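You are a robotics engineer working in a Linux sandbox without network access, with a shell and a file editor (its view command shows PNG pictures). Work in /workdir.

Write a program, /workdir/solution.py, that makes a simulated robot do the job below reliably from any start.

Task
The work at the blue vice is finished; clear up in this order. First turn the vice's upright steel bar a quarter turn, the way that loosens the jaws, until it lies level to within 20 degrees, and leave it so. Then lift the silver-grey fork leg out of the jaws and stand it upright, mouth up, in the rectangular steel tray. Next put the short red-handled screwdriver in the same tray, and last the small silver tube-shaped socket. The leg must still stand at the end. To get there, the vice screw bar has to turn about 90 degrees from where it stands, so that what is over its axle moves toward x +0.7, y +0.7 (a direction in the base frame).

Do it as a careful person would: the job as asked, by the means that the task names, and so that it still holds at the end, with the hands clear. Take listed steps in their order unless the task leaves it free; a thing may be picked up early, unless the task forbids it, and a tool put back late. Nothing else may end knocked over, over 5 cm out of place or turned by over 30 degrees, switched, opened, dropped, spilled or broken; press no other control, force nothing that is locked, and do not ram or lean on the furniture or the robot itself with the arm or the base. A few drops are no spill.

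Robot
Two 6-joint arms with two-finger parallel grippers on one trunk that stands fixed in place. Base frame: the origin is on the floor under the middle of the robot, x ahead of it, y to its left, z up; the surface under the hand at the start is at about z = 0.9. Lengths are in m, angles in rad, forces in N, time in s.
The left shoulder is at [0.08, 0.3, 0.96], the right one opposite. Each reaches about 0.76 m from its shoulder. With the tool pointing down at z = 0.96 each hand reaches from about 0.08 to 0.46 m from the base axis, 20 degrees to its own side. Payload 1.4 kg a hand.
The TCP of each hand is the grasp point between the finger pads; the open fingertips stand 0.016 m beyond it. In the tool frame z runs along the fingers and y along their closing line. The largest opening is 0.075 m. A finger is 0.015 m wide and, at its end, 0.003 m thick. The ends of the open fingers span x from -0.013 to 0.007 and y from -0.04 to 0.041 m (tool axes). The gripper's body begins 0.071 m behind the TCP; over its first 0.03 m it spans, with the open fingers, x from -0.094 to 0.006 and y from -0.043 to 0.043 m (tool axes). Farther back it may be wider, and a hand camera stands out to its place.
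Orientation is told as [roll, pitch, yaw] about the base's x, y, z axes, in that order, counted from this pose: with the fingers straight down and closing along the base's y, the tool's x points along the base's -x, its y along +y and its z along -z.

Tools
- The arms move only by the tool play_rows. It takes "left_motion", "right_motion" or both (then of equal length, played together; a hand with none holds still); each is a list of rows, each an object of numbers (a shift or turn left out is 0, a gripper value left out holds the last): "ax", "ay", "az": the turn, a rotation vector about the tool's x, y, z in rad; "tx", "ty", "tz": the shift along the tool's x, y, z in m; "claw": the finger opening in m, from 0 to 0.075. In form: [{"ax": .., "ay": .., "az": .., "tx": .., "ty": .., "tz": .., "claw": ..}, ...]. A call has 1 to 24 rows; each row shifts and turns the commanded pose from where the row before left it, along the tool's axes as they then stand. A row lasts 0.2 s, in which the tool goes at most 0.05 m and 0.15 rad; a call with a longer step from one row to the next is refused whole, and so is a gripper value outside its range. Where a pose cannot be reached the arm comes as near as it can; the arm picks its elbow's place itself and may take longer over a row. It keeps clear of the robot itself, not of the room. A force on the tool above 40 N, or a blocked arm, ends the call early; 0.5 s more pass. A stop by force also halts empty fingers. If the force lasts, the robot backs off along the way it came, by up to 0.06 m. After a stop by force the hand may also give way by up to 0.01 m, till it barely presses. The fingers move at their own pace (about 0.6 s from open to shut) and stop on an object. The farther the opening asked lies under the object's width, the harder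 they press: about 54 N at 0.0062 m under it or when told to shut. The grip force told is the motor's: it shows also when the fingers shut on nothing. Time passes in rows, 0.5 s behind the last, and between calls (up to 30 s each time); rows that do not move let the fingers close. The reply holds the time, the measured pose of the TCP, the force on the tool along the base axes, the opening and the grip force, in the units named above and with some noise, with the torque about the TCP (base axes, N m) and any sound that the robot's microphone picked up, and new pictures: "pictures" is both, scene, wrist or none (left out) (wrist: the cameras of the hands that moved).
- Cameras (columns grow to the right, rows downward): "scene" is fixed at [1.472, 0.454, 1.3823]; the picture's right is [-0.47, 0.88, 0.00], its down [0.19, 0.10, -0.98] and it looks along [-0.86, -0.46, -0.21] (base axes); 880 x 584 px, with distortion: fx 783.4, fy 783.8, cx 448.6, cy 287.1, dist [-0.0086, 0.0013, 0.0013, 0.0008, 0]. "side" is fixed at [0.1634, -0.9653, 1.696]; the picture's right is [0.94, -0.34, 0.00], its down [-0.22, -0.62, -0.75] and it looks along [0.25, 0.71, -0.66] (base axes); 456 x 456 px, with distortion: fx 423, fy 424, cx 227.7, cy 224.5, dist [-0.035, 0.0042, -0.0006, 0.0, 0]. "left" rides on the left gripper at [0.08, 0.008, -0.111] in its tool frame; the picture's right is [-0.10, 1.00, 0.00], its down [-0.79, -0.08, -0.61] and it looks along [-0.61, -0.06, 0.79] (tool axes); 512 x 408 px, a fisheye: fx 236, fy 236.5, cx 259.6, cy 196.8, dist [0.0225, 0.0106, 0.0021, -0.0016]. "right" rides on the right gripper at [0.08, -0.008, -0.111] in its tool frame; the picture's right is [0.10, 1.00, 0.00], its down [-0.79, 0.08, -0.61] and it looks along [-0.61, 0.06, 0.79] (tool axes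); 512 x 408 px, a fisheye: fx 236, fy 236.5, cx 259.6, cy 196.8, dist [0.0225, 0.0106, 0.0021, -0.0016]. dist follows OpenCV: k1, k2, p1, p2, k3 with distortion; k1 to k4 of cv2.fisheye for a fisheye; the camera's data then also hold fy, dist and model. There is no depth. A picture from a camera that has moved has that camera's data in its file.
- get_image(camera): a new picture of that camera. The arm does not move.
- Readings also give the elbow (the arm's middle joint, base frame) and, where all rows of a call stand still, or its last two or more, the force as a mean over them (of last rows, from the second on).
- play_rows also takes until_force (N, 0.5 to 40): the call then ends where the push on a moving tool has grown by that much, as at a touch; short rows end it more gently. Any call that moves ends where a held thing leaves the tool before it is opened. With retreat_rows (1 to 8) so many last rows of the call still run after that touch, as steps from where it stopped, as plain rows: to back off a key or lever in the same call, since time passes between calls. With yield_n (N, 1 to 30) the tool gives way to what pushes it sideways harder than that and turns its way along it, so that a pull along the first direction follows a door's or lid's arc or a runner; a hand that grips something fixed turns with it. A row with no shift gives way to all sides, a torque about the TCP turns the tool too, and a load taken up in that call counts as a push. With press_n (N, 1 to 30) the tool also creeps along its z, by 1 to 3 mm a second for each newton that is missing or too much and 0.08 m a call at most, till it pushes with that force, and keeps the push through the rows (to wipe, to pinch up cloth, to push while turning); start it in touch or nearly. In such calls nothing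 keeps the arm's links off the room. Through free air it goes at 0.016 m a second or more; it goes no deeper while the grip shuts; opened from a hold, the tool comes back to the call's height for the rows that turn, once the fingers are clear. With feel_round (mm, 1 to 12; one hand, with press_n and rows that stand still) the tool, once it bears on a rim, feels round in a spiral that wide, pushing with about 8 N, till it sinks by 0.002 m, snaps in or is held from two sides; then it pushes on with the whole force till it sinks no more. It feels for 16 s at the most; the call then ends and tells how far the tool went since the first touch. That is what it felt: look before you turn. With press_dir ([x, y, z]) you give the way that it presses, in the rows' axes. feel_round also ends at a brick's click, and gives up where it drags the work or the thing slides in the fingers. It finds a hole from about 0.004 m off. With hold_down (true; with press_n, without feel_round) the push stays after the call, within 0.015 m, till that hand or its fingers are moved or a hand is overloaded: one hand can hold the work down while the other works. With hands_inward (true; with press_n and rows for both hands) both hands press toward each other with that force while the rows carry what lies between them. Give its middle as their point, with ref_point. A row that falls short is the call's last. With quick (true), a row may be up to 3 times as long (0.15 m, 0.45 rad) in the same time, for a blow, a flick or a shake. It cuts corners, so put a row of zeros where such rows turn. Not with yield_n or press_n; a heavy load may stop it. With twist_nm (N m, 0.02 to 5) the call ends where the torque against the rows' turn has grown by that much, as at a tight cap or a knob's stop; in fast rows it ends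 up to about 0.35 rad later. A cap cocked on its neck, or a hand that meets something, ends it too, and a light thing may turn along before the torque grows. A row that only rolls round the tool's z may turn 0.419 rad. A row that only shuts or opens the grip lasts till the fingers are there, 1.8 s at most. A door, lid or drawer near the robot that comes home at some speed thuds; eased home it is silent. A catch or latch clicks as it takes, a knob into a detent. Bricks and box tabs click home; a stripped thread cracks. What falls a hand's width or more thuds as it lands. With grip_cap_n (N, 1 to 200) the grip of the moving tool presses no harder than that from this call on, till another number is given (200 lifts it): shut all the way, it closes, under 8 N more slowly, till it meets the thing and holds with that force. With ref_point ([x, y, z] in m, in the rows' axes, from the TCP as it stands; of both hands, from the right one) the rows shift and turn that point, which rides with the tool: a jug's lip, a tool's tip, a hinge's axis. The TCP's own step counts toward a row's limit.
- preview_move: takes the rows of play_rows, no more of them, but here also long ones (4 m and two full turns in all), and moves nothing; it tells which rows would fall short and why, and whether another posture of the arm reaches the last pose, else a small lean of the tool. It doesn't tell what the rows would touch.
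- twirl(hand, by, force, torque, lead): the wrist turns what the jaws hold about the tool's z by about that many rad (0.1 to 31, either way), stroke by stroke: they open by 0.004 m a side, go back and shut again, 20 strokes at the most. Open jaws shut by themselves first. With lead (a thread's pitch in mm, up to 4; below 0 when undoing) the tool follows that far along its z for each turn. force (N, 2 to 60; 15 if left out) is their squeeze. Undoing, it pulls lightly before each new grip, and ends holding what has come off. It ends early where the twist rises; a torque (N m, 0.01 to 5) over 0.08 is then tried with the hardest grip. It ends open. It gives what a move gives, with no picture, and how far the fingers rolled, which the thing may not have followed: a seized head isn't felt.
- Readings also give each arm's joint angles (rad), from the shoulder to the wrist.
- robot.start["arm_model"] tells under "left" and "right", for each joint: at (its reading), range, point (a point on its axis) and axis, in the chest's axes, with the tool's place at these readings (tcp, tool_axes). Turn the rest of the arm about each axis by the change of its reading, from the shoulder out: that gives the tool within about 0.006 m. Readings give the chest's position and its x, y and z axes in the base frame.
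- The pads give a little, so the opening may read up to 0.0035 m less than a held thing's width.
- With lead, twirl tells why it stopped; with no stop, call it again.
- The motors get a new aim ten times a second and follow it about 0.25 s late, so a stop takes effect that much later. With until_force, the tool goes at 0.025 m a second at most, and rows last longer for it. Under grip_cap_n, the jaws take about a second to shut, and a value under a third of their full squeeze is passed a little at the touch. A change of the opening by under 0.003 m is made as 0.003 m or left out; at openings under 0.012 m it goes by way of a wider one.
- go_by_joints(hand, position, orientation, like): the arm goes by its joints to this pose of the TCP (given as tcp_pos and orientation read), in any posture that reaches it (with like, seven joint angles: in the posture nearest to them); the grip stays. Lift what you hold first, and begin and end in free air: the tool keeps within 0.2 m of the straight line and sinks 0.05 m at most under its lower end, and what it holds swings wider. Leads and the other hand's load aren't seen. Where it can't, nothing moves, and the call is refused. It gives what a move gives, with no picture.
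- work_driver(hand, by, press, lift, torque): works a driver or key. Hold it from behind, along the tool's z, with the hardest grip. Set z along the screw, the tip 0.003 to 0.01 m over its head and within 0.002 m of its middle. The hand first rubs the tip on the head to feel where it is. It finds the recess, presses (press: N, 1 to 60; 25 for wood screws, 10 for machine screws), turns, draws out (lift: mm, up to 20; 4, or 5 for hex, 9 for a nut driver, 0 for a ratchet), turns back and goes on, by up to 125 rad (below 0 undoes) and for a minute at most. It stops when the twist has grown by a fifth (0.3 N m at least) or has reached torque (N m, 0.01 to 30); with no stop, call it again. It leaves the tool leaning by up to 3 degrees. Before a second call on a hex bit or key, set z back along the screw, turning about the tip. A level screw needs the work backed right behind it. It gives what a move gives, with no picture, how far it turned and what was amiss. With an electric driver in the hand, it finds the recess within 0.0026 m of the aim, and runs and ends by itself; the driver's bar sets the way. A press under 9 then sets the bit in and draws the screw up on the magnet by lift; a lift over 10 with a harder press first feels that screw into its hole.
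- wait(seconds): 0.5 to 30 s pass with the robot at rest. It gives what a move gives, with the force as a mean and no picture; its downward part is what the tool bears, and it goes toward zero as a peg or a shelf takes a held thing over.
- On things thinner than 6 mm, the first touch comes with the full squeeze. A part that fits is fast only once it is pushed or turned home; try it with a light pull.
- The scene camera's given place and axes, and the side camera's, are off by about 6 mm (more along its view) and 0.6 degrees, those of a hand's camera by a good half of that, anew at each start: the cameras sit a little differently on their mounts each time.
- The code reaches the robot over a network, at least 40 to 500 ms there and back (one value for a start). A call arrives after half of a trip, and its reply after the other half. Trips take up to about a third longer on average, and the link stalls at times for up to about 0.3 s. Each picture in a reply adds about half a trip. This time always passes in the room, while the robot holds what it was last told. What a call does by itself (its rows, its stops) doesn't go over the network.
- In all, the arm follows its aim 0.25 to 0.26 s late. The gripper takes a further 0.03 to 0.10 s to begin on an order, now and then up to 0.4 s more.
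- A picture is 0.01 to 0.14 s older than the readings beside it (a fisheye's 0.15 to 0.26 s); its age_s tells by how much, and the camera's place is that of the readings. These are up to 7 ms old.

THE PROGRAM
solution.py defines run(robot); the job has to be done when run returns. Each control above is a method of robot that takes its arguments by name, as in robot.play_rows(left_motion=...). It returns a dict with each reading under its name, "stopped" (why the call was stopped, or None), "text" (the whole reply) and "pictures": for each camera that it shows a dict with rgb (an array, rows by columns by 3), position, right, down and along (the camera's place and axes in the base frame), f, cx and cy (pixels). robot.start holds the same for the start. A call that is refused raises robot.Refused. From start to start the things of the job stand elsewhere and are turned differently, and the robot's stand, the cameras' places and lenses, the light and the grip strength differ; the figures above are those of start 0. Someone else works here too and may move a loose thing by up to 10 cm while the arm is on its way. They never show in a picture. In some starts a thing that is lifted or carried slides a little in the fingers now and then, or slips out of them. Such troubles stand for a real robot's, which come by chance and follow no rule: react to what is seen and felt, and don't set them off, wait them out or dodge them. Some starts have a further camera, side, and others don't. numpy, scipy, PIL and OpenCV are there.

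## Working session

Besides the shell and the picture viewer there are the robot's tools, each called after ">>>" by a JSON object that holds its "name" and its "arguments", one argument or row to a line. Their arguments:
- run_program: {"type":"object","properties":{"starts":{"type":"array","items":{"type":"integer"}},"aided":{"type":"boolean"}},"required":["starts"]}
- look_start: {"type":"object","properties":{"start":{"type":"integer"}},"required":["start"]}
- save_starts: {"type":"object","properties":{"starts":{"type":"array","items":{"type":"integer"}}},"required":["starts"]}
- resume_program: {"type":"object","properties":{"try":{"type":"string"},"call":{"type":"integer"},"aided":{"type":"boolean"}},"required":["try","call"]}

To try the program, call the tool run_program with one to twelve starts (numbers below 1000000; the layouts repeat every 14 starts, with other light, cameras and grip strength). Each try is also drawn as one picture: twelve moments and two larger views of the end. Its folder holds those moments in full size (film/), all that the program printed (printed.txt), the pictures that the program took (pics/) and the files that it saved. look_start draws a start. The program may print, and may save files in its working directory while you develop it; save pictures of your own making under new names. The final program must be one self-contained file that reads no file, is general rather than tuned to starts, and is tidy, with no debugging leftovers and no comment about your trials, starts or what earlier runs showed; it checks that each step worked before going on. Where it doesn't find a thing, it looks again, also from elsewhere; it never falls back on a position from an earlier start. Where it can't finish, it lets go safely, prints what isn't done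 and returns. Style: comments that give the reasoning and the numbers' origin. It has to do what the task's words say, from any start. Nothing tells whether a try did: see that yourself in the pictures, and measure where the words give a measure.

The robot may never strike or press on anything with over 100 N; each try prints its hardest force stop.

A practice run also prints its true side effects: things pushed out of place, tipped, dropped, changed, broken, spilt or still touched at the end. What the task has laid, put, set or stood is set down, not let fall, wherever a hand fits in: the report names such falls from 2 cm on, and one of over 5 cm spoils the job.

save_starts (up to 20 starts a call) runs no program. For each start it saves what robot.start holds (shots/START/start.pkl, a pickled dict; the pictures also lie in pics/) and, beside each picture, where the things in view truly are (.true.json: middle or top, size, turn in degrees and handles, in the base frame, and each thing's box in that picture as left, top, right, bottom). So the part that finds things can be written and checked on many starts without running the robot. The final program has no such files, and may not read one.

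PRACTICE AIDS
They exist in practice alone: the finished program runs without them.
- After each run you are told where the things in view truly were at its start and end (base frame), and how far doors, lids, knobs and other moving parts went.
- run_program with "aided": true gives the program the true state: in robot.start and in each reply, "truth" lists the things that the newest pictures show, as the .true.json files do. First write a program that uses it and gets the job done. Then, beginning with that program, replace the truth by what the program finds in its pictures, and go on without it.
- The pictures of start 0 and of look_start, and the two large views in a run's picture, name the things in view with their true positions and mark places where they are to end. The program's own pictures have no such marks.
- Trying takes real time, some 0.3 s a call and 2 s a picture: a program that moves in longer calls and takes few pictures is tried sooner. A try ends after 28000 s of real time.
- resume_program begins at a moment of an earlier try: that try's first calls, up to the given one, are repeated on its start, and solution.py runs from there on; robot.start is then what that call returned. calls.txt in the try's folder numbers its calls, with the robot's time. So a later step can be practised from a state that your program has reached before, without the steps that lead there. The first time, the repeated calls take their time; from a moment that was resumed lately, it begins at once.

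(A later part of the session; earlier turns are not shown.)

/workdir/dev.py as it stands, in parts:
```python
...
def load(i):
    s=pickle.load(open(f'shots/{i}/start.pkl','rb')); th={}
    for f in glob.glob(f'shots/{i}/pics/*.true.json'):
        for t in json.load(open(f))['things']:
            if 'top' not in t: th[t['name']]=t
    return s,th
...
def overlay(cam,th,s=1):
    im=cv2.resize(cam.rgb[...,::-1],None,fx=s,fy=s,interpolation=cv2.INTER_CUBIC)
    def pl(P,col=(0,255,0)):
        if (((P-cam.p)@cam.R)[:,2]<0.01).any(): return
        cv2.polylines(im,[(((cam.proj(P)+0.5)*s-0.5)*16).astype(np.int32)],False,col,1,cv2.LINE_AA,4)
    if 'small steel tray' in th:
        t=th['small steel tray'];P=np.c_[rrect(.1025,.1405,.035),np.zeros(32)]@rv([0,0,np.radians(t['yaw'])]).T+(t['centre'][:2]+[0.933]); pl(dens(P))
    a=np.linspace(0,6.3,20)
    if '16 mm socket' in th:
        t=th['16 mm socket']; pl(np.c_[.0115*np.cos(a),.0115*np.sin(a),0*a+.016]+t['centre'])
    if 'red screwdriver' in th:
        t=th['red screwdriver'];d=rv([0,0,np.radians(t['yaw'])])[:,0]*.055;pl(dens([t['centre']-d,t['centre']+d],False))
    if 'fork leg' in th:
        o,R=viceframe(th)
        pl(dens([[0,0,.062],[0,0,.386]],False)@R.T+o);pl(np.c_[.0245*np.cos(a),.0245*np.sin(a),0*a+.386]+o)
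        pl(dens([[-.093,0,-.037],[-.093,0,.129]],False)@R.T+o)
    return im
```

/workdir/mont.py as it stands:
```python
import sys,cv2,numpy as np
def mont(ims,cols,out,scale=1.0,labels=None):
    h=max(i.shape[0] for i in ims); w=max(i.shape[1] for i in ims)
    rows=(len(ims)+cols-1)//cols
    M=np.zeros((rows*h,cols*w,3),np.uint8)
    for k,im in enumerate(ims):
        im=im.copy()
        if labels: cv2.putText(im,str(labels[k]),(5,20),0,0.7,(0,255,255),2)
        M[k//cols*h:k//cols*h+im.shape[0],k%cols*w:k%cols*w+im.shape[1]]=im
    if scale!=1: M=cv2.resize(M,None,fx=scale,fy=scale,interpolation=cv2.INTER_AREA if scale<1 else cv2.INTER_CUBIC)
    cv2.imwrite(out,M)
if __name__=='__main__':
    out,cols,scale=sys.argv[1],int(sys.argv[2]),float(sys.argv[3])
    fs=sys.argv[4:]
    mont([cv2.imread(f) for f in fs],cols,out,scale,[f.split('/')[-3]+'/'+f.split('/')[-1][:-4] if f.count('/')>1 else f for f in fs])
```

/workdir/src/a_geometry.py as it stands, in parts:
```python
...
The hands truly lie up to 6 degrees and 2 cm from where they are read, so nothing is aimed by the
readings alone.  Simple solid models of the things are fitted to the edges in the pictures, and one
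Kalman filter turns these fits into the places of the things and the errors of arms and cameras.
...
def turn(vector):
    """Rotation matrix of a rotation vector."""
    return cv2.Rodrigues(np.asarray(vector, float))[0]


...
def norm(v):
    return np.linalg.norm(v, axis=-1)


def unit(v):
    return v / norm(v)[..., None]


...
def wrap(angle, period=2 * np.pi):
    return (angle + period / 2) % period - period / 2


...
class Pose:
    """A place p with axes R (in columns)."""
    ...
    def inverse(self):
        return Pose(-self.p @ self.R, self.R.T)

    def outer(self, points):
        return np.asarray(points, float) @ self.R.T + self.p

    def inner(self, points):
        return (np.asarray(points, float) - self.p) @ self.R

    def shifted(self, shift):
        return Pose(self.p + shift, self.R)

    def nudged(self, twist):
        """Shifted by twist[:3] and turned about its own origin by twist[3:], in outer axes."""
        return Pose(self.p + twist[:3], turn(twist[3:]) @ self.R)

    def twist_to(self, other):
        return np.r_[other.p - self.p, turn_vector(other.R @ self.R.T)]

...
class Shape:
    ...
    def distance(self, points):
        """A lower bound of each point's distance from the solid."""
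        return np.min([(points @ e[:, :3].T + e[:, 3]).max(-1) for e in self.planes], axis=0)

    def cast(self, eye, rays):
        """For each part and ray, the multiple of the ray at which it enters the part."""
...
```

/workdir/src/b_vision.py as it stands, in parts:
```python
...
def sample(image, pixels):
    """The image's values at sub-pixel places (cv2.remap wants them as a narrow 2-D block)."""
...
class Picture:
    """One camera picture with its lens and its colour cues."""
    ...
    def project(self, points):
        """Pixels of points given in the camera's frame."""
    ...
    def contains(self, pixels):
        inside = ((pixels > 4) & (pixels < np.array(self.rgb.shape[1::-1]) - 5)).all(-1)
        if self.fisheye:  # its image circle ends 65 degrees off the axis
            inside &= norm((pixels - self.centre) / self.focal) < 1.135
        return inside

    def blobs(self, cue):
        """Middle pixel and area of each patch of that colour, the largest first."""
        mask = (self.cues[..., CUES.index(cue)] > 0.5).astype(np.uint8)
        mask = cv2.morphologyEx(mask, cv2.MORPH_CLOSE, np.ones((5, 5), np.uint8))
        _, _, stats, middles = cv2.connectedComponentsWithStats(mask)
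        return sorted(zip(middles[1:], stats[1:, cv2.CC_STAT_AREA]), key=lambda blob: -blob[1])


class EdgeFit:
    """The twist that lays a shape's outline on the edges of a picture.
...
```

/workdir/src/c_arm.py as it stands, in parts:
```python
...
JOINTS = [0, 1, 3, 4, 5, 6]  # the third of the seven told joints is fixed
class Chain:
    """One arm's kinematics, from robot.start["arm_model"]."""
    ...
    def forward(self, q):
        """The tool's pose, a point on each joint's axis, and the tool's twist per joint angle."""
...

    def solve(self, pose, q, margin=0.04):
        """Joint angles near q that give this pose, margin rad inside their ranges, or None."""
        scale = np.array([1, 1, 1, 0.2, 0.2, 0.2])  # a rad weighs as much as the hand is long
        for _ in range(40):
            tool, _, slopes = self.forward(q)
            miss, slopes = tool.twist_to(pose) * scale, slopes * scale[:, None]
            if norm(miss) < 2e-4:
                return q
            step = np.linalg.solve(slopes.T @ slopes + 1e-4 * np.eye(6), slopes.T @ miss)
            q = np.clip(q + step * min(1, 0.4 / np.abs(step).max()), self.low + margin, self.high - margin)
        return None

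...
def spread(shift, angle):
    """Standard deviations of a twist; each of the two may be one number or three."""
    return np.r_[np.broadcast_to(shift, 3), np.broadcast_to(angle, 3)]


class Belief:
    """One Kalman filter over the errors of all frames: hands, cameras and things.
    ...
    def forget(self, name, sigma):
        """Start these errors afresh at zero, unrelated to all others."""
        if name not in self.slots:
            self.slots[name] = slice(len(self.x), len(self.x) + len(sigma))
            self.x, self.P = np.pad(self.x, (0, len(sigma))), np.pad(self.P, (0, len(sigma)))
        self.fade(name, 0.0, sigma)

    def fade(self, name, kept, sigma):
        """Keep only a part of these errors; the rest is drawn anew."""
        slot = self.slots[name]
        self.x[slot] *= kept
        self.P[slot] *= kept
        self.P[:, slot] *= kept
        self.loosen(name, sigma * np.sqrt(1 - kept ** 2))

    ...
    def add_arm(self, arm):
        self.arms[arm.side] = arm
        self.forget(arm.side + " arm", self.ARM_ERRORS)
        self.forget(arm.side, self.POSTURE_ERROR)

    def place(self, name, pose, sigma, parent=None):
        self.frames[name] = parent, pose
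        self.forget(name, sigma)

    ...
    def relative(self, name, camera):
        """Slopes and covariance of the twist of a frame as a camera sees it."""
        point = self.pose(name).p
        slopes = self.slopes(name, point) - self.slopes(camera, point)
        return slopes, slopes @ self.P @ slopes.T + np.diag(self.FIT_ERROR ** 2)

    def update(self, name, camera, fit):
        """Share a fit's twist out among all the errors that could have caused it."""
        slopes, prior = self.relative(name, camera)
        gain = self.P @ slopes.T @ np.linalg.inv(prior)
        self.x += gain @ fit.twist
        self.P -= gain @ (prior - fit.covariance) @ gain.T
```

```bash
cd /workdir && python - <<'E'
s=open('src/c_arm.py').read()
s=s.replace('''    def solve(self, pose, q, margin=0.04):
        """Joint angles near q that give this pose, margin rad inside their ranges, or None."""''','''    def solve(self, pose, q, offsets, margin=0.04):
        """Joint readings near q that give this pose, margin rad inside their ranges, or None."""''')
s=s.replace("tool, _, slopes = self.forward(q)\n            miss","tool, _, slopes = self.forward(q + offsets)\n            miss")
open('src/c_arm.py','w').write(s)
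E
cat > src/d_sight.py <<'E'


# ------------------------------------------------------------------------------- finding things

SHAPES = {"vice": VICE, "bar": BAR, "leg": LEG, "tray": TRAY, "screwdriver": DRIVER, "socket": SOCKET}
REST_HEIGHT = {"vice": 0.0, "tray": 0.0, "screwdriver": 0.012, "socket": 0.016}
# A fit is trusted when this share of the visible outline, and this many points, lie on edges.
TRUSTED = {"vice": (0.55, 40), "bar": (0.45, 14), "leg": (0.45, 30), "tray": (0.6, 35),
           "screwdriver": (0.55, 20), "socket": (0.5, 20)}


def on_bench(shift, yaw):
    """Standard deviations of a thing that rests on the level bench."""
    return spread((shift, shift, 0.0007), (0.15 * DEG, 0.15 * DEG, yaw))


class Sight:
    """Takes pictures and feeds what they show into the belief."""

    def __init__(self, robot, belief):
        self.robot, self.belief = robot, belief
        self.fixed = [camera for camera in ("scene", "side") if camera in robot.start["pictures"]]

    def take(self, camera):
        return self.register(Picture(camera, self.robot.get_image(camera=camera)["pictures"][camera]))

    def register(self, picture):
        """Give the picture's camera its frame, with the mounting errors that the robot's data tell."""
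        name, arm = picture.camera + " camera", self.belief.arms.get(picture.camera)
        if name not in self.belief.frames:
            self.belief.forget(name, spread(0.0035, 0.45 * DEG) if arm else spread(0.007, 0.6 * DEG))
        if arm:
            self.belief.frames[name] = arm.side, arm.chain.forward(arm.q)[0].inverse() @ picture.told_pose
        else:
            self.belief.frames[name] = None, picture.told_pose
        return picture

    def camera(self, picture):
        return self.belief.pose(picture.camera + " camera")

    def hidden(self, picture, points, name):
        """Which points lie behind an arm, the vice or the leg (unless that is what is looked at)."""
        eye = self.camera(picture).p
        reach, rays = norm(points - eye), unit(points - eye)
        hidden = np.zeros(len(points), bool)
        for arm in self.belief.arms.values():
            for centre, radius in zip(*arm.balls(arm.q)):
                if norm(centre - eye) > radius + 0.025:  # the others are the camera itself
                    along = rays @ (centre - eye)
                    hidden |= (along > 0) & (along < reach) & (norm(centre - eye) ** 2 - along ** 2 < radius ** 2)
        for other in {"vice", "leg"} & set(self.belief.frames) - {name}:
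            pose = self.belief.pose(other)
            hidden |= SHAPES[other].cast(pose.inner(eye), (points - eye) @ pose.R).min(0) < 0.99
        return hidden

    def fit(self, picture, name, frame=None):
        frame = frame or name
        prior = self.belief.relative(frame, picture.camera + " camera")[1]
        fit = EdgeFit(picture, self.camera(picture), SHAPES[name], self.belief.pose(frame), prior,
                      lambda points: self.hidden(picture, points, name))
        share, count = TRUSTED[name]
        # 30 is far beyond chance for a chi-square of six degrees of freedom.
        fit.trusted = fit.share >= share and fit.count >= count and fit.twist @ np.linalg.solve(prior, fit.twist) < 30
        return fit

    def track(self, picture, name):
        """Refine a thing where it is believed to be; False if the picture doesn't show it there."""
        if name not in self.belief.frames:
            return False
        fit = self.fit(picture, name)
        if fit.trusted:
            self.belief.update(name, picture.camera + " camera", fit)
        return fit.trusted

    def calibrate(self, picture):
        """Fix a hand camera's mount by its own open fingers."""
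        side = picture.camera
        fit = EdgeFit(picture, self.camera(picture), FINGERS, self.belief.pose(side),
                      self.belief.relative(side, side + " camera")[1], lambda points: np.zeros(len(points), bool))
        if fit.share > 0.5:
            self.belief.update(side, side + " camera", fit)
        return fit.share > 0.5

    def discover(self, picture, name):
        """Search the whole picture for a thing; if it shows, its old place is forgotten."""
        guesses = {"vice": self.guess_vice, "tray": self.guess_tray,
                   "screwdriver": self.guess_driver, "socket": self.guess_socket}[name]
        found = []
        for point, yaw, sigma in guesses(picture):
            pose = Pose([point[0], point[1], BENCH + REST_HEIGHT[name]], turn([0, 0, yaw]))
            self.belief.place("guess", pose, sigma)
            fit = self.fit(picture, name, "guess")
            if fit.trusted:
                found.append((fit.share * fit.count, pose, sigma, fit))
        if found:
            _, pose, sigma, fit = max(found, key=lambda entry: entry[0])
            self.belief.place(name, pose, sigma)
            self.belief.update(name, picture.camera + " camera", fit)
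        return bool(found)

    def patches(self, picture, cue, height, areas):
        """Places at this height over the bench of colour patches whose area (m2) is in that range."""
        camera = self.camera(picture)
        for pixel, area in picture.blobs(cue):
            ray = camera.R @ picture.ray(pixel)
            reach = (BENCH + height - camera.p[2]) / min(ray[2], -1e-3)
            point = camera.p + reach * ray
            if areas[0] < area * (reach / picture.focal[0]) ** 2 < areas[1] and norm(point[:2]) < 1.0:
                yield point

    def guess_vice(self, picture):
        """A large blue patch, with the bar turned anyhow toward the robot."""
        for point in self.patches(picture, "blue", 0.07, (0.004, 0.05)):
            for yaw in np.arange(-80, 81, 20) * DEG:
                origin = point - turn([0, 0, yaw]) @ [0.035, 0, 0]  # most of the blue is behind the jaws
                yield origin, yaw, on_bench(0.025, 9 * DEG)

    def guess_driver(self, picture):
        """A red patch as large as the handle is from its end or its side, turned any way."""
        vice = self.belief.pose("vice")
        for point in self.patches(picture, "red", 0.012, (0.0002, 0.0022)):
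            if -0.01 < vice.inner(point)[0] < 0.45:
                for yaw in np.arange(0, 360, 30) * DEG:
                    yield point, yaw, on_bench(0.006, 13 * DEG)

    def plan_view(self, picture, name, cell):
        """The picture laid flat at the height of the tray's rim, which is the socket's too."""
        vice, camera = self.belief.pose("vice"), self.camera(picture)
        x, y = np.meshgrid(np.arange(-0.06, 0.5, cell), np.arange(-0.95, 0.2, cell), indexing="ij")
        points = vice.outer(np.dstack([x, y, np.full_like(x, RIM_HEIGHT)]))
        pixels = picture.project(camera.inner(points))
        seen = picture.contains(pixels)
        seen[seen] = ~self.hidden(picture, points[seen], name)
        return points, sample(picture.cues, pixels), seen.astype(np.float32)

    def guess_tray(self, picture):
        """The places where a grey rectangle of the tray's size stands out best from the wood."""
        cell = 0.006
        points, cues, seen = self.plan_view(picture, "tray", cell)
        grey = (np.minimum(cues[..., 1], 1) - cues[..., 0] - 0.6) * seen
        grid = np.dstack(np.meshgrid(*[np.arange(-32, 33) * cell] * 2, [0], indexing="ij"))[:, :, :]
        peaks = []
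        for yaw in np.arange(0, 180, 10) * DEG:
            outside = TRAY.distance(grid @ turn([0, 0, yaw]) + [0, 0, 0.032])
            local = np.abs(grid @ turn([0, 0, yaw]))
            within = outside <= 0
            rim = within & ((local[..., 0] > TRAY_FLOOR[0]) | (local[..., 1] > TRAY_FLOOR[1]))
            around = ~within & (outside < 0.025)
            kernel = rim / rim.sum() + 0.5 * within / within.sum() - around / around.sum()
            score = cv2.filter2D(grey, -1, kernel, borderType=cv2.BORDER_CONSTANT)
            peaks.append((score.max(), np.unravel_index(score.argmax(), score.shape), yaw))
        for score, index, yaw in sorted(peaks, reverse=True)[:3]:
            if score > 0.3:
                yield points[index], self.belief.pose("vice").yaw + yaw, on_bench(0.012, 5 * DEG)

    def guess_socket(self, picture):
        """Small spots that are darker and greyer than all that lies 2 cm round them."""
        points, cues, seen = self.plan_view(picture, "socket", 0.003)
        ring = np.zeros((15, 15), np.uint8)
        cv2.circle(ring, (7, 7), 7, 1)
        spot = cv2.blur(cues[..., 3] + 0.5 * cues[..., 1], (3, 3))
        score = (spot - cv2.dilate(spot, ring)) * cv2.erode(seen, np.ones((9, 9), np.uint8))
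        peaks = np.argwhere((score == cv2.dilate(score, np.ones((9, 9), np.uint8))) & (score > 0.35))
        for index in sorted(map(tuple, peaks), key=lambda index: -score[index])[:3]:
            yield points[index], 0.0, on_bench(0.005, 0.01)
E
cat > src/e_motion.py <<'E'


# --------------------------------------------------------------------------------------- motion

class Arm:
    """One arm: its readings, the pose that it was last told, and moves in true coordinates."""

    def __init__(self, robot, side, belief):
        self.robot, self.side, self.belief = robot, side, belief
        self.chain = Chain(robot.start, side)
        self.foot = self.chain.points[0]
        belief.add_arm(self)
        self.q = np.array(robot.start[side + "_joint angles"])[JOINTS]
        self.read(robot.start)
        self.aim = self.reading

    def read(self, reply):
        q = np.array(reply[self.side + "_joint angles"])[JOINTS]
        # The posture's error is a new one after about a radian of the joints' travel.
        self.belief.fade(self.side, np.exp(-norm(q - self.q)), Belief.POSTURE_ERROR)
        self.q = q
        axes = Rotation.from_euler("xyz", reply[self.side + "_orientation"]).as_matrix() @ TOOL_DOWN
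        self.reading = Pose(reply[self.side + "_tcp_pos"], axes)
        self.opening = reply[self.side + "_grip_width"]
        self.force = np.array(reply[self.side + "_force"])

    def true_pose(self, q):
        errors = self.belief[self.side + " arm"]
        return self.chain.forward(q + errors[:6])[0].shifted(errors[6:]).nudged(self.belief[self.side])

    def balls(self, q, opening=None):
        errors = self.belief[self.side + " arm"]
        centres, radii = self.chain.balls(q + errors[:6], self.opening if opening is None else opening)
        return centres + errors[6:] + self.belief[self.side][:3], radii
E
cat > build.sh <<'E'
#!/bin/bash
cd /workdir; cat src/[a-z]_*.py > core.py
E
chmod +x build.sh; ./build.sh
cat > t1.py <<'E'
import sys,time,pickle,core
from core import *
import dev
from mont import mont
np.set_printoptions(precision=1,suppress=True,linewidth=170)
TN={'vice':'fork leg','tray':'small steel tray','screwdriver':'red screwdriver','socket':'16 mm socket'}
def truepose(th,n):
    t=th[TN[n]];R=turn([0,0,t['yaw']*DEG]);p=np.r_[t['centre'][:2],BENCH+REST_HEIGHT[n]]
    return Pose(p-(R[:,0]*.027 if n=='screwdriver' else 0),R)
def err(b,th,n):
    d=truepose(th,n).twist_to(b.pose(n));y=wrap(b.pose(n).yaw-th[TN[n]]['yaw']*DEG,np.pi if n=='tray' else 2*np.pi)
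    return '%5.1f %5.1f %5.1f'%(d[0]*1e3,d[1]*1e3,0 if n=='socket' else y/DEG)
class R: pass
def setup(st):
    r=R();r.start=st;b=Belief();arms={s:Arm(r,s,b) for s in('left','right')};return b,arms,Sight(r,b)
if __name__=='__main__':
  for i in range(20):
    st,th=dev.load(i)
    for cam in('scene','side'):
        b,arms,s=setup(st);p=s.register(Picture(cam,st['pictures'][cam]));out='%2d %5s'%(i,cam);t0=time.time()
        for n in TN:
            if s.discover(p,n): f=s.fit(p,n);out+=' | %s %.2f %3d'%(err(b,th,n),f.share,f.count)
            else:
                b.place(n,truepose(th,n),on_bench(.003,.02));f=s.fit(p,n);out+=' | %-17s %.2f %3d'%('  --- vis %d'%f.visible,f.share,f.count)
        print(out,'%.1fs'%(time.time()-t0),flush=True)
E
python t1.py
```

```text
 0 scene |   6.9  -3.2  -0.7 0.71 134 |   8.9 -11.8   0.4 0.76  57 |   2.6 -16.2   2.0 0.94  64 |   8.5 -11.1   0.0 0.82  46 2.2s
 0  side |   2.1 -16.4   0.3 0.66 142 |   3.6 -14.2   0.5 0.76  82 |   3.9 -14.6   0.2 0.96  76 |   3.1 -14.5   0.0 0.56  31 1.7s
 1 scene | -26.4   3.4   1.1 0.64 125 | -22.9  -1.1   0.4 0.84  90 | -18.1   1.8   0.8 0.87  92 | -16.7   0.4   0.0 0.65  59 2.9s
 1  side | -13.5  10.1   0.2 0.68 148 | -10.9   9.6   1.2 0.89 107 |  -8.5   9.2  -5.0 0.88  50 |   --- vis 42      0.69  29 2.3s
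 2 scene |  -3.0  20.9  -1.1 0.66 135 |  -4.6  21.5  -0.3 0.85  76 |  -2.2  23.7   2.4 0.93  86 |  -0.9  29.5   0.0 0.65  35 2.8s
 2  side | -24.9  22.9   1.0 0.82 152 | -21.0  19.8   0.3 0.96  70 | -17.6  15.7   2.2 0.91  59 | -18.3  13.4   0.0 0.77  36 2.0s
 3 scene |   --- vis 245     0.51 125 |  -4.3   4.4  -0.0 0.95 106 |  -5.4   5.9  -0.1 0.91  63 |  -6.9   8.0   0.0 0.71  57 2.1s
 3  side |  -2.8 -11.2   0.4 0.63 146 |  -1.9 -10.8   0.6 0.96 112 |   0.3 -12.5  -3.4 0.88  49 |  -2.8 -11.5   0.0 0.56  22 1.6s
 4 scene | -24.6   1.2   1.0 0.74 139 | -20.9  -0.4   0.9 0.86  90 | -14.4   1.3   1.1 0.91  92 | -16.8   2.1   0.0 0.65  54 3.3s
 4  side |  11.0   1.2   0.6 0.73 158 |   --- vis 118     0.92 108 |  16.1   2.8   2.1 0.86  42 |  15.4   4.8   0.0 0.64  29 1.5s
 5 scene | -16.4  17.4   1.0 0.75 143 | -15.2  10.9   0.1 0.78  83 | -14.7  14.2  -1.2 0.62  69 | -12.1  13.9   0.0 0.56  50 2.8s
 5  side |  -5.4  -0.8   0.1 0.74 162 |  -2.7  -1.4  -0.4 0.87  67 |  -3.4  -1.3  -1.7 0.83  55 |   --- vis 7       0.00   0 1.6s
 6 scene |   --- vis 195     0.47  92 |   6.9  -4.9  -0.1 0.75  77 |   6.4   0.0  -0.5 0.72  67 |   6.7  -1.1   0.0 0.79  92 2.7s
 6  side |   6.7   8.2  -0.9 0.63 138 |   7.8   4.0  -0.6 0.83  95 |   4.4   6.1  -1.3 0.99  74 |   4.0   5.6   0.0 0.67  40 1.7s
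 7 scene | -12.8   8.7   0.1 0.65 136 |  -9.8  -0.0  -0.5 0.82  88 | -10.9   1.4  -1.0 0.92  86 |   --- vis 95      0.72  68 2.7s
 7  side |  19.8   1.3  -0.5 0.77 159 |  19.2   2.1  -1.4 0.86 103 |  14.2   2.2  -3.1 0.98  64 |  11.2   1.3   0.0 0.93  43 2.2s
 8 scene |  -2.5  -0.5   0.1 0.63 125 |  -3.3  -2.9   0.5 0.78  82 |  -0.6   2.0  -0.9 0.77  86 |  -0.1   0.7   0.0 0.74  70 2.8s
 8  side |   0.4  -8.6   0.2 0.65 149 |   4.0  -5.6   0.1 0.84  99 |   4.5  -5.0  -1.1 0.96  44 |   4.4  -6.8   0.0 0.73  30 1.5s
 9 scene |   --- vis 68      0.60  41 | -10.3 -10.1  -0.7 0.84  77 | -12.6 -10.4  -0.3 0.93  93 | -14.6  -5.9   0.0 0.93  66 1.8s
 9  side |  12.6  -1.4   0.1 0.70 157 |  11.1  -2.2  -0.1 1.00 122 |  10.1  -1.5   0.7 0.97  73 |   --- vis 50      0.86  43 1.6s
10 scene |   --- vis 103     0.43  44 |   --- vis 69      0.81  56 |  -7.8 -35.5   2.9 0.85  63 | -10.8 -32.9   0.0 0.84  57 1.8s
10  side |   8.7  -2.0  -0.4 0.65 135 |  13.2  -3.4  -0.4 0.86 102 |  11.3  -4.5   1.6 0.95  62 |   --- vis 18      0.44   8 2.5s
11 scene |  20.1 -24.5  -0.9 0.57 113 |  17.9 -24.1   0.0 0.65  60 |  16.1 -20.9   0.3 0.90  85 |  13.3 -18.9   0.0 0.67  64 2.1s
11  side |   --- vis 194     0.49  95 |   1.8  -4.5  -0.0 0.85  99 |   2.2  -8.6   3.3 0.84  49 |   0.9  -9.8   0.0 0.68  25 1.7s
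12 scene |  15.2  12.2  -0.1 0.57 133 |  13.4   6.7  -0.0 1.00 109 |  13.7   8.1  -0.3 0.91  70 |  14.6   8.4   0.0 0.78  54 2.8s
12  side |   9.9  -2.4  -0.8 0.78 163 |   8.0  -5.5  -0.5 0.99 120 |   5.4  -4.7  -1.0 0.90  56 |   --- vis 43      0.70  30 1.5s
13 scene | -32.4  -9.2   1.5 0.66 130 | -25.7  -9.1   0.8 0.84  91 | -15.7  -6.0   2.7 0.80  82 | -14.8  -9.9   0.0 0.80  73 2.8s
13  side |  12.1  -2.1  -0.9 0.69 154 |  11.8  -0.9  -0.9 0.88 106 |  10.5  -0.6  -0.6 0.97  59 |   --- vis 48      0.88  42 2.2s
14 scene |  -7.5  20.8  -0.7 0.49  61 | -10.5  20.9   0.5 0.90  46 |  -7.8  18.8   3.6 0.83  90 |  -8.8  18.6   0.0 0.64  61 1.9s
14  side |  -3.1   0.2  -0.4 0.63 142 |  -5.0  -1.5  -0.0 0.80  84 |  -7.2  -7.2   0.0 0.96  44 |  -7.4  -3.6   0.0 0.64  34 1.7s
15 scene |   6.5 -19.3   0.3 0.64 126 |   4.5 -19.4   0.1 0.82  85 |   4.9 -14.4   1.3 0.86  95 |   4.3 -14.0   0.0 0.72  67 2.9s
15  side |  18.4 -14.1  -0.2 0.69 151 |  18.7 -16.2   0.2 0.87 104 |  17.6 -15.8  -4.6 0.90  54 |  15.7 -14.0   0.0 0.95  42 2.8s
16 scene |  13.3  18.5   0.9 0.70 117 |   7.3  15.1   1.0 1.00  56 |  12.4  14.4   0.2 1.00  51 |  10.3  15.1   0.0 0.83  57 2.8s
16  side |   3.0  -8.8   1.1 0.62 115 |  -0.2 -10.5   0.1 0.89  75 |   1.4 -10.8   1.3 0.94  62 |   --- vis 46      0.72  33 1.7s
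17 scene |  18.8  -4.7   0.3 0.60 138 |  20.4  -5.7   0.9 0.94 104 |  25.4  -9.0   0.6 0.87  62 |  22.8  -2.4   0.0 0.73  58 3.3s
17  side |   6.2 -11.3   0.5 0.76 167 |   6.6 -10.1   0.3 0.88 103 |   7.6  -9.7  -1.7 0.85  62 |   7.6  -9.9   0.0 0.73  35 1.8s
18 scene |  15.1 -14.6  -0.0 0.65 137 |  12.4 -13.4  -0.3 0.81  88 |   9.6 -11.0   0.4 0.81  79 |   9.7 -11.7   0.0 0.64  53 2.4s
18  side |  16.5   7.8  -0.1 0.46  45 |  14.9   9.5   0.4 0.82  84 |  17.4   8.9   1.4 0.93  39 |  15.0  11.0   0.0 0.75  33 1.6s
19 scene |  12.1  -8.9  -0.8 0.58 112 |  11.6 -12.0  -0.9 0.83  85 |   5.0  -5.7   0.7 0.59  63 |   8.8  -6.4   0.0 0.81  87 2.8s
19  side | -24.0   6.9   1.2 0.84 173 | -21.8   5.1   0.4 0.96 116 | -17.2   7.0   0.4 0.92  68 |   --- vis 42      0.76  32 2.5s
```

```bash
cd /workdir && cat > viz.py <<'E'
import cv2,numpy as np
def drawfits(p,fits,s=2,crop=None,gamma=0.75):
    im=cv2.resize((255*(np.clip(p.rgb[...,::-1],0,255)/255)**gamma).astype(np.uint8),None,fx=s,fy=s,interpolation=cv2.INTER_CUBIC)
    U=[]
    for f in fits:
        if f.visible<8 or not hasattr(f,'agreeing') or len(f.agreeing)!=len(f.points): continue
        uv=f.pixels(f.twist,f.points);U.append(uv)
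        for a,g in zip(uv,f.agreeing):
            cv2.circle(im,tuple((((a+.5)*s-.5)*16).astype(int)),16 if s>1.5 else 10,(0,255,0) if g else (0,0,255),-1,cv2.LINE_AA,4)
    if crop and U:
        c=(np.concatenate(U).mean(0)*s).astype(int);im=cv2.getRectSubPix(im,(crop,crop),(float(c[0]),float(c[1])))
    return im
E
cat > t2.py <<'E'
from t1 import *
from viz import *
ims=[]
for i,cam in [(3,'scene'),(6,'scene'),(10,'scene'),(11,'side'),(14,'scene'),(18,'side')]:
    st,th=dev.load(i);b,arms,s=setup(st);p=s.register(Picture(cam,st['pictures'][cam]))
    b.place('vice',truepose(th,'vice'),on_bench(.003,.02));f=s.fit(p,'vice');ims.append(drawfits(p,[f],2 if cam=='scene' else 4,560))
mont(ims,3,'tmp/a.png')
for i,cam in [(1,'side'),(7,'scene'),(9,'side'),(12,'side'),(13,'side'),(16,'side'),(19,'side')]:
    st,th=dev.load(i);b,arms,s=setup(st);p=s.register(Picture(cam,st['pictures'][cam]))
    s.discover(p,'vice');s.discover(p,'tray')
    print(i,cam,truepose(th,'socket').p*1000)
    for pt,yaw,sg in s.guess_socket(p):
        b.place('guess',Pose([pt[0],pt[1],.916]),sg);f=s.fit(p,'socket','guess');print('    ',pt*1000,f.share,f.count)
E
python t2.py
```

```text
1 side [ 620. -381.  916.]
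7 scene [ 525. -402.  916.]
     [950.3  61.  932.6] 0.3188405797101449 22
     [915.4 459.9 932.6] 0.2916666666666667 14
9 side [ 479. -231.  916.]
12 side [ 649. -403.  916.]
13 side [ 553. -339.  916.]
16 side [ 163. -694.  916.]
19 side [ 518. -316.  916.]
```

View /workdir/tmp/a.png

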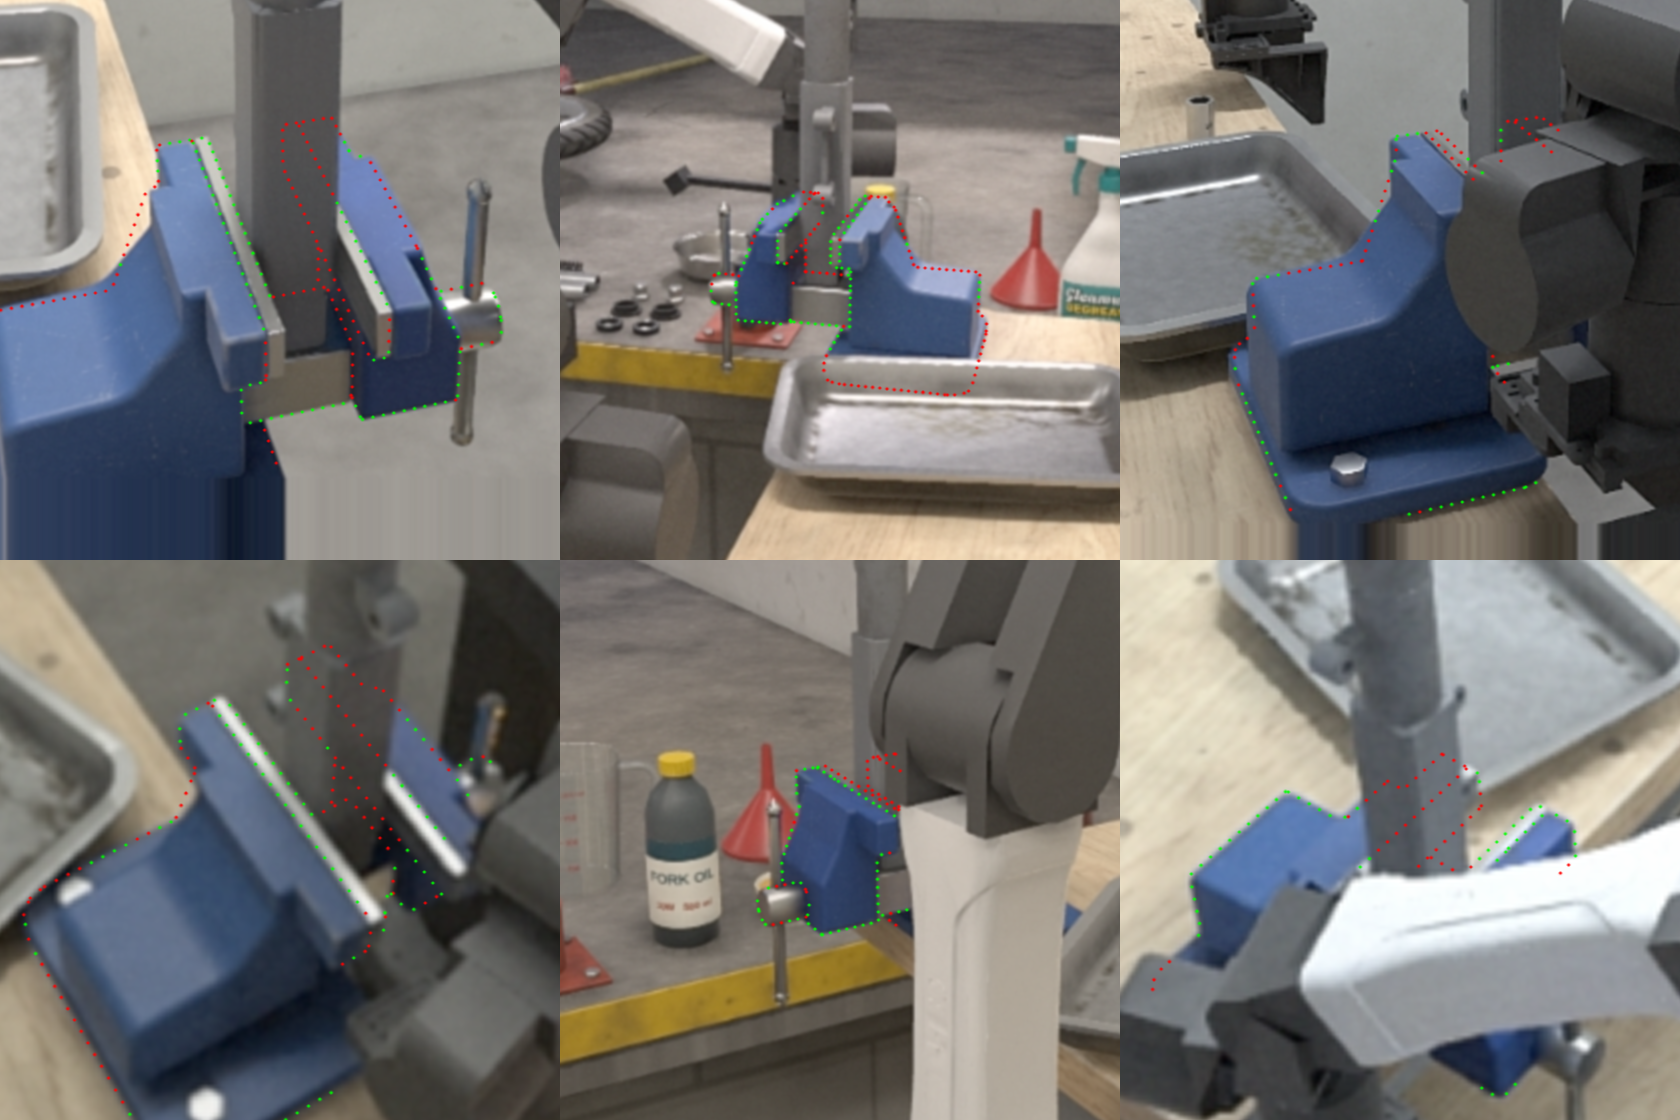

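```bash
cd /workdir && cat > t3.py <<'E'
from t1 import *
from viz import *
ims=[]
for i in range(0,20):
  for cam in('scene','side'):
    st,th=dev.load(i);b,arms,s=setup(st);p=s.register(Picture(cam,st['pictures'][cam]))
    b.place('socket',truepose(th,'socket'),on_bench(.003,.02));f=s.fit(p,'socket')
    if f.visible<8: continue
    b.update('socket',cam+' camera',f);c=b.pose('socket').p+[0,0,.017];eye=s.camera(p);d=unit((c-eye.p)*[1,1,0]);g=np.arange(-.04,.04,.0005)
    X=c-g[:,None,None]*d+g[None,:,None]*np.cross(d,UP)
    ims.append(sample(p.rgb,p.project(eye.inner(X)))[...,::-1].astype(np.uint8))
mont(ims,10,'tmp/a.png')
E
python t3.py
```

```text
(no output)
```

View /workdir/tmp/a.png

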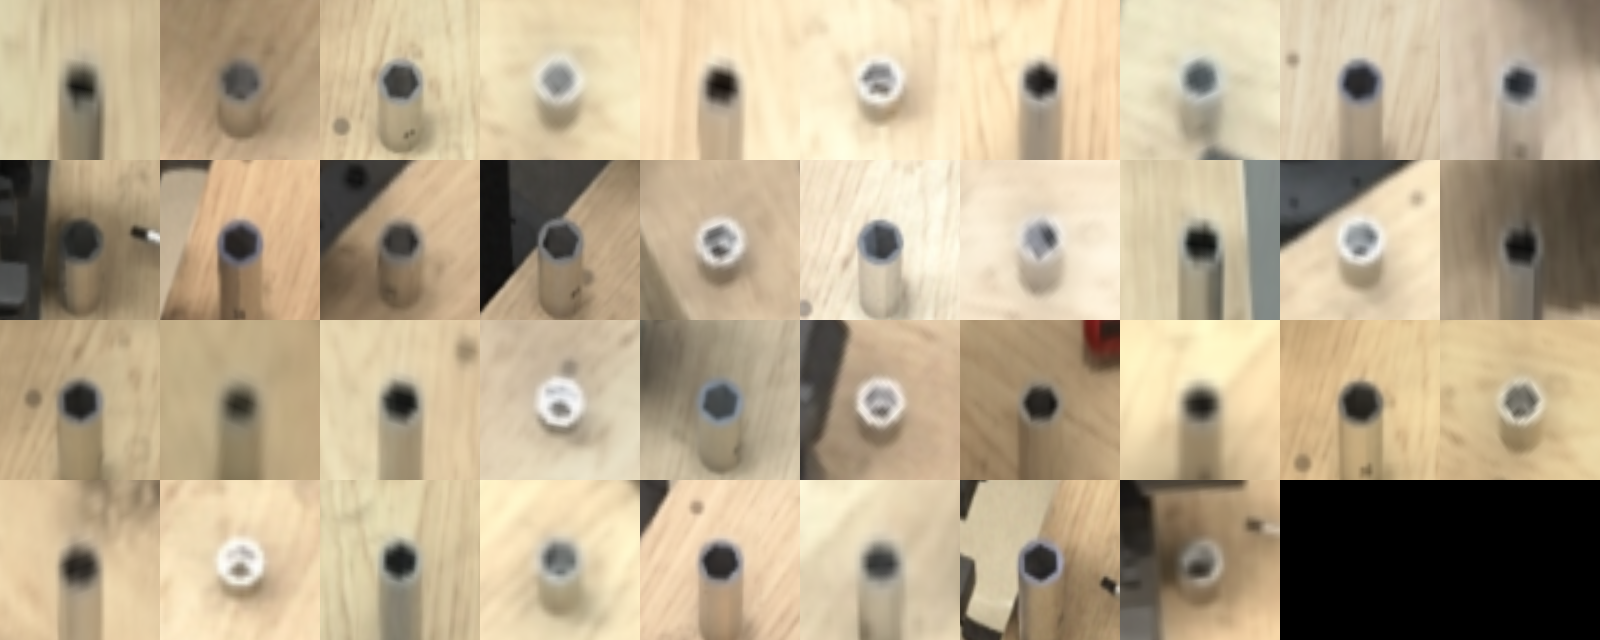

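```bash
cd /workdir && cat optmodel.py && python - <<'E'
from dev import *
st,L=pickle.load(open('runs/003_start1/log.pkl','rb'))
ims=[cv2.resize(l['pic']['rgb'][::-1,::-1,::-1],None,fx=1,fy=1) for l in L[14:26]]
mont(ims,4,'tmp/a.png',0.9)
E
```

```text
import fit0
from fit0 import *
p=dict(P0,by=82,fy=37,my=37,jy=72,fz=72,sy=24);fixed={'tx','ty','barx','barz','mr','ltop'}
keys=[k for k in p if k not in fixed]
rng=np.random.default_rng(0);D=dataset()
def verts(p): return np.concatenate([v for _,v in vice_parts(p)+leg_parts(p)])/1000,np.concatenate([v for _,v in tray_parts(p)])/1000
for d in D: d['c0']=Cam(d['pic']);d['c']=None;d['sig']=np.array([.01]*3+[.05]*3) if d['c0'].fish else np.array([.007]*3+[.01]*3)
for it in range(10):
    setmodel(p);V0=verts(p);dV=[[ (a-b) for a,b in zip(verts(dict(p,**{k:p[k]+0.01})),V0)] for k in keys]
    H=np.eye(len(keys))/6**2;g=np.zeros(len(keys));tot=[]
    for d in D:
        c0=copy.copy(d['c0']);prep(c0);objs=objects(p,d['th']);sig=d['sig']
        if it in(0,5): c=coarse(c0,objs,sig,rng)
        elif d['c'] is not None: c=moved(c0,d['c'])
        else: c=None
        if c is None: d['c']=None; continue
        rad=5 if it<2 else 3.5 if it<5 else 2.5
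        c,S,m,n,w,r,C,vis=refine(c,c0,objs,sig,(5,4,rad) if it in(0,5) else (rad,rad))
        d['c']=np.r_[c.p-c0.p,logR(c.R@c0.R.T)];d['C']=C;d['q']=((w>0)&(np.abs(r)<1)).sum()/max(vis.sum(),1);d['n']=vis.sum()
        d['nv']=(vis&(S['obj']=='vice')).sum();d['nt']=(vis&(S['obj']=='tray')).sum()
        if d['q']<0.35 or d['n']<40: continue
        res=lambda c,X:((c.proj(X)-m)*n).sum(1)
        Jp=np.array([(res(moved(c,e*1e-5),S['Xw'])-r)/1e-5 for e in np.eye(6)]).T;Jk=[]
        for dv in dV:
            dX=np.zeros_like(S['Xw'])
            for oi,(name,M,o,R) in enumerate(objs):
                k=S['obj']==name;f=S['fr'][k,None];dX[k]=(dv[oi][S['a'][k]]*(1-f)+dv[oi][S['b'][k]]*f)@R.T
            Jk.append((res(c,S['Xw']+dX)-r)/0.01)
        Jk=np.array(Jk).T;W=w/(1+(r/(rad*0.4))**2)/1.5**2
        Hp=Jp.T@(W[:,None]*Jp)+np.diag(1/sig**2);B=Jk.T@(W[:,None]*Jp);gp=Jp.T@(W*r)+d['c']/sig**2
        H+=Jk.T@(W[:,None]*Jk)-B@np.linalg.solve(Hp,B.T);g+=Jk.T@(W*r)-B@np.linalg.solve(Hp,gp);tot.append(d['q'])
    st=-np.linalg.solve(H,g)*1.4
    for k,s in zip(keys,st): p[k]=float(p[k]+np.clip(s,-3,3))
    p['trz']=min(p['trz'],32.5);p['lc']=max(p['lc'],.5)
    print(it,len(tot),np.mean(tot).round(3),np.abs(st).max().round(2),flush=True)
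print({k:round(v,1) for k,v in p.items()})
pickle.dump((p,[{k:v for k,v in d.items() if k in('c','C','q','n','nv','nt')} for d in D]),open('tmp/opt.pkl','wb'))
```

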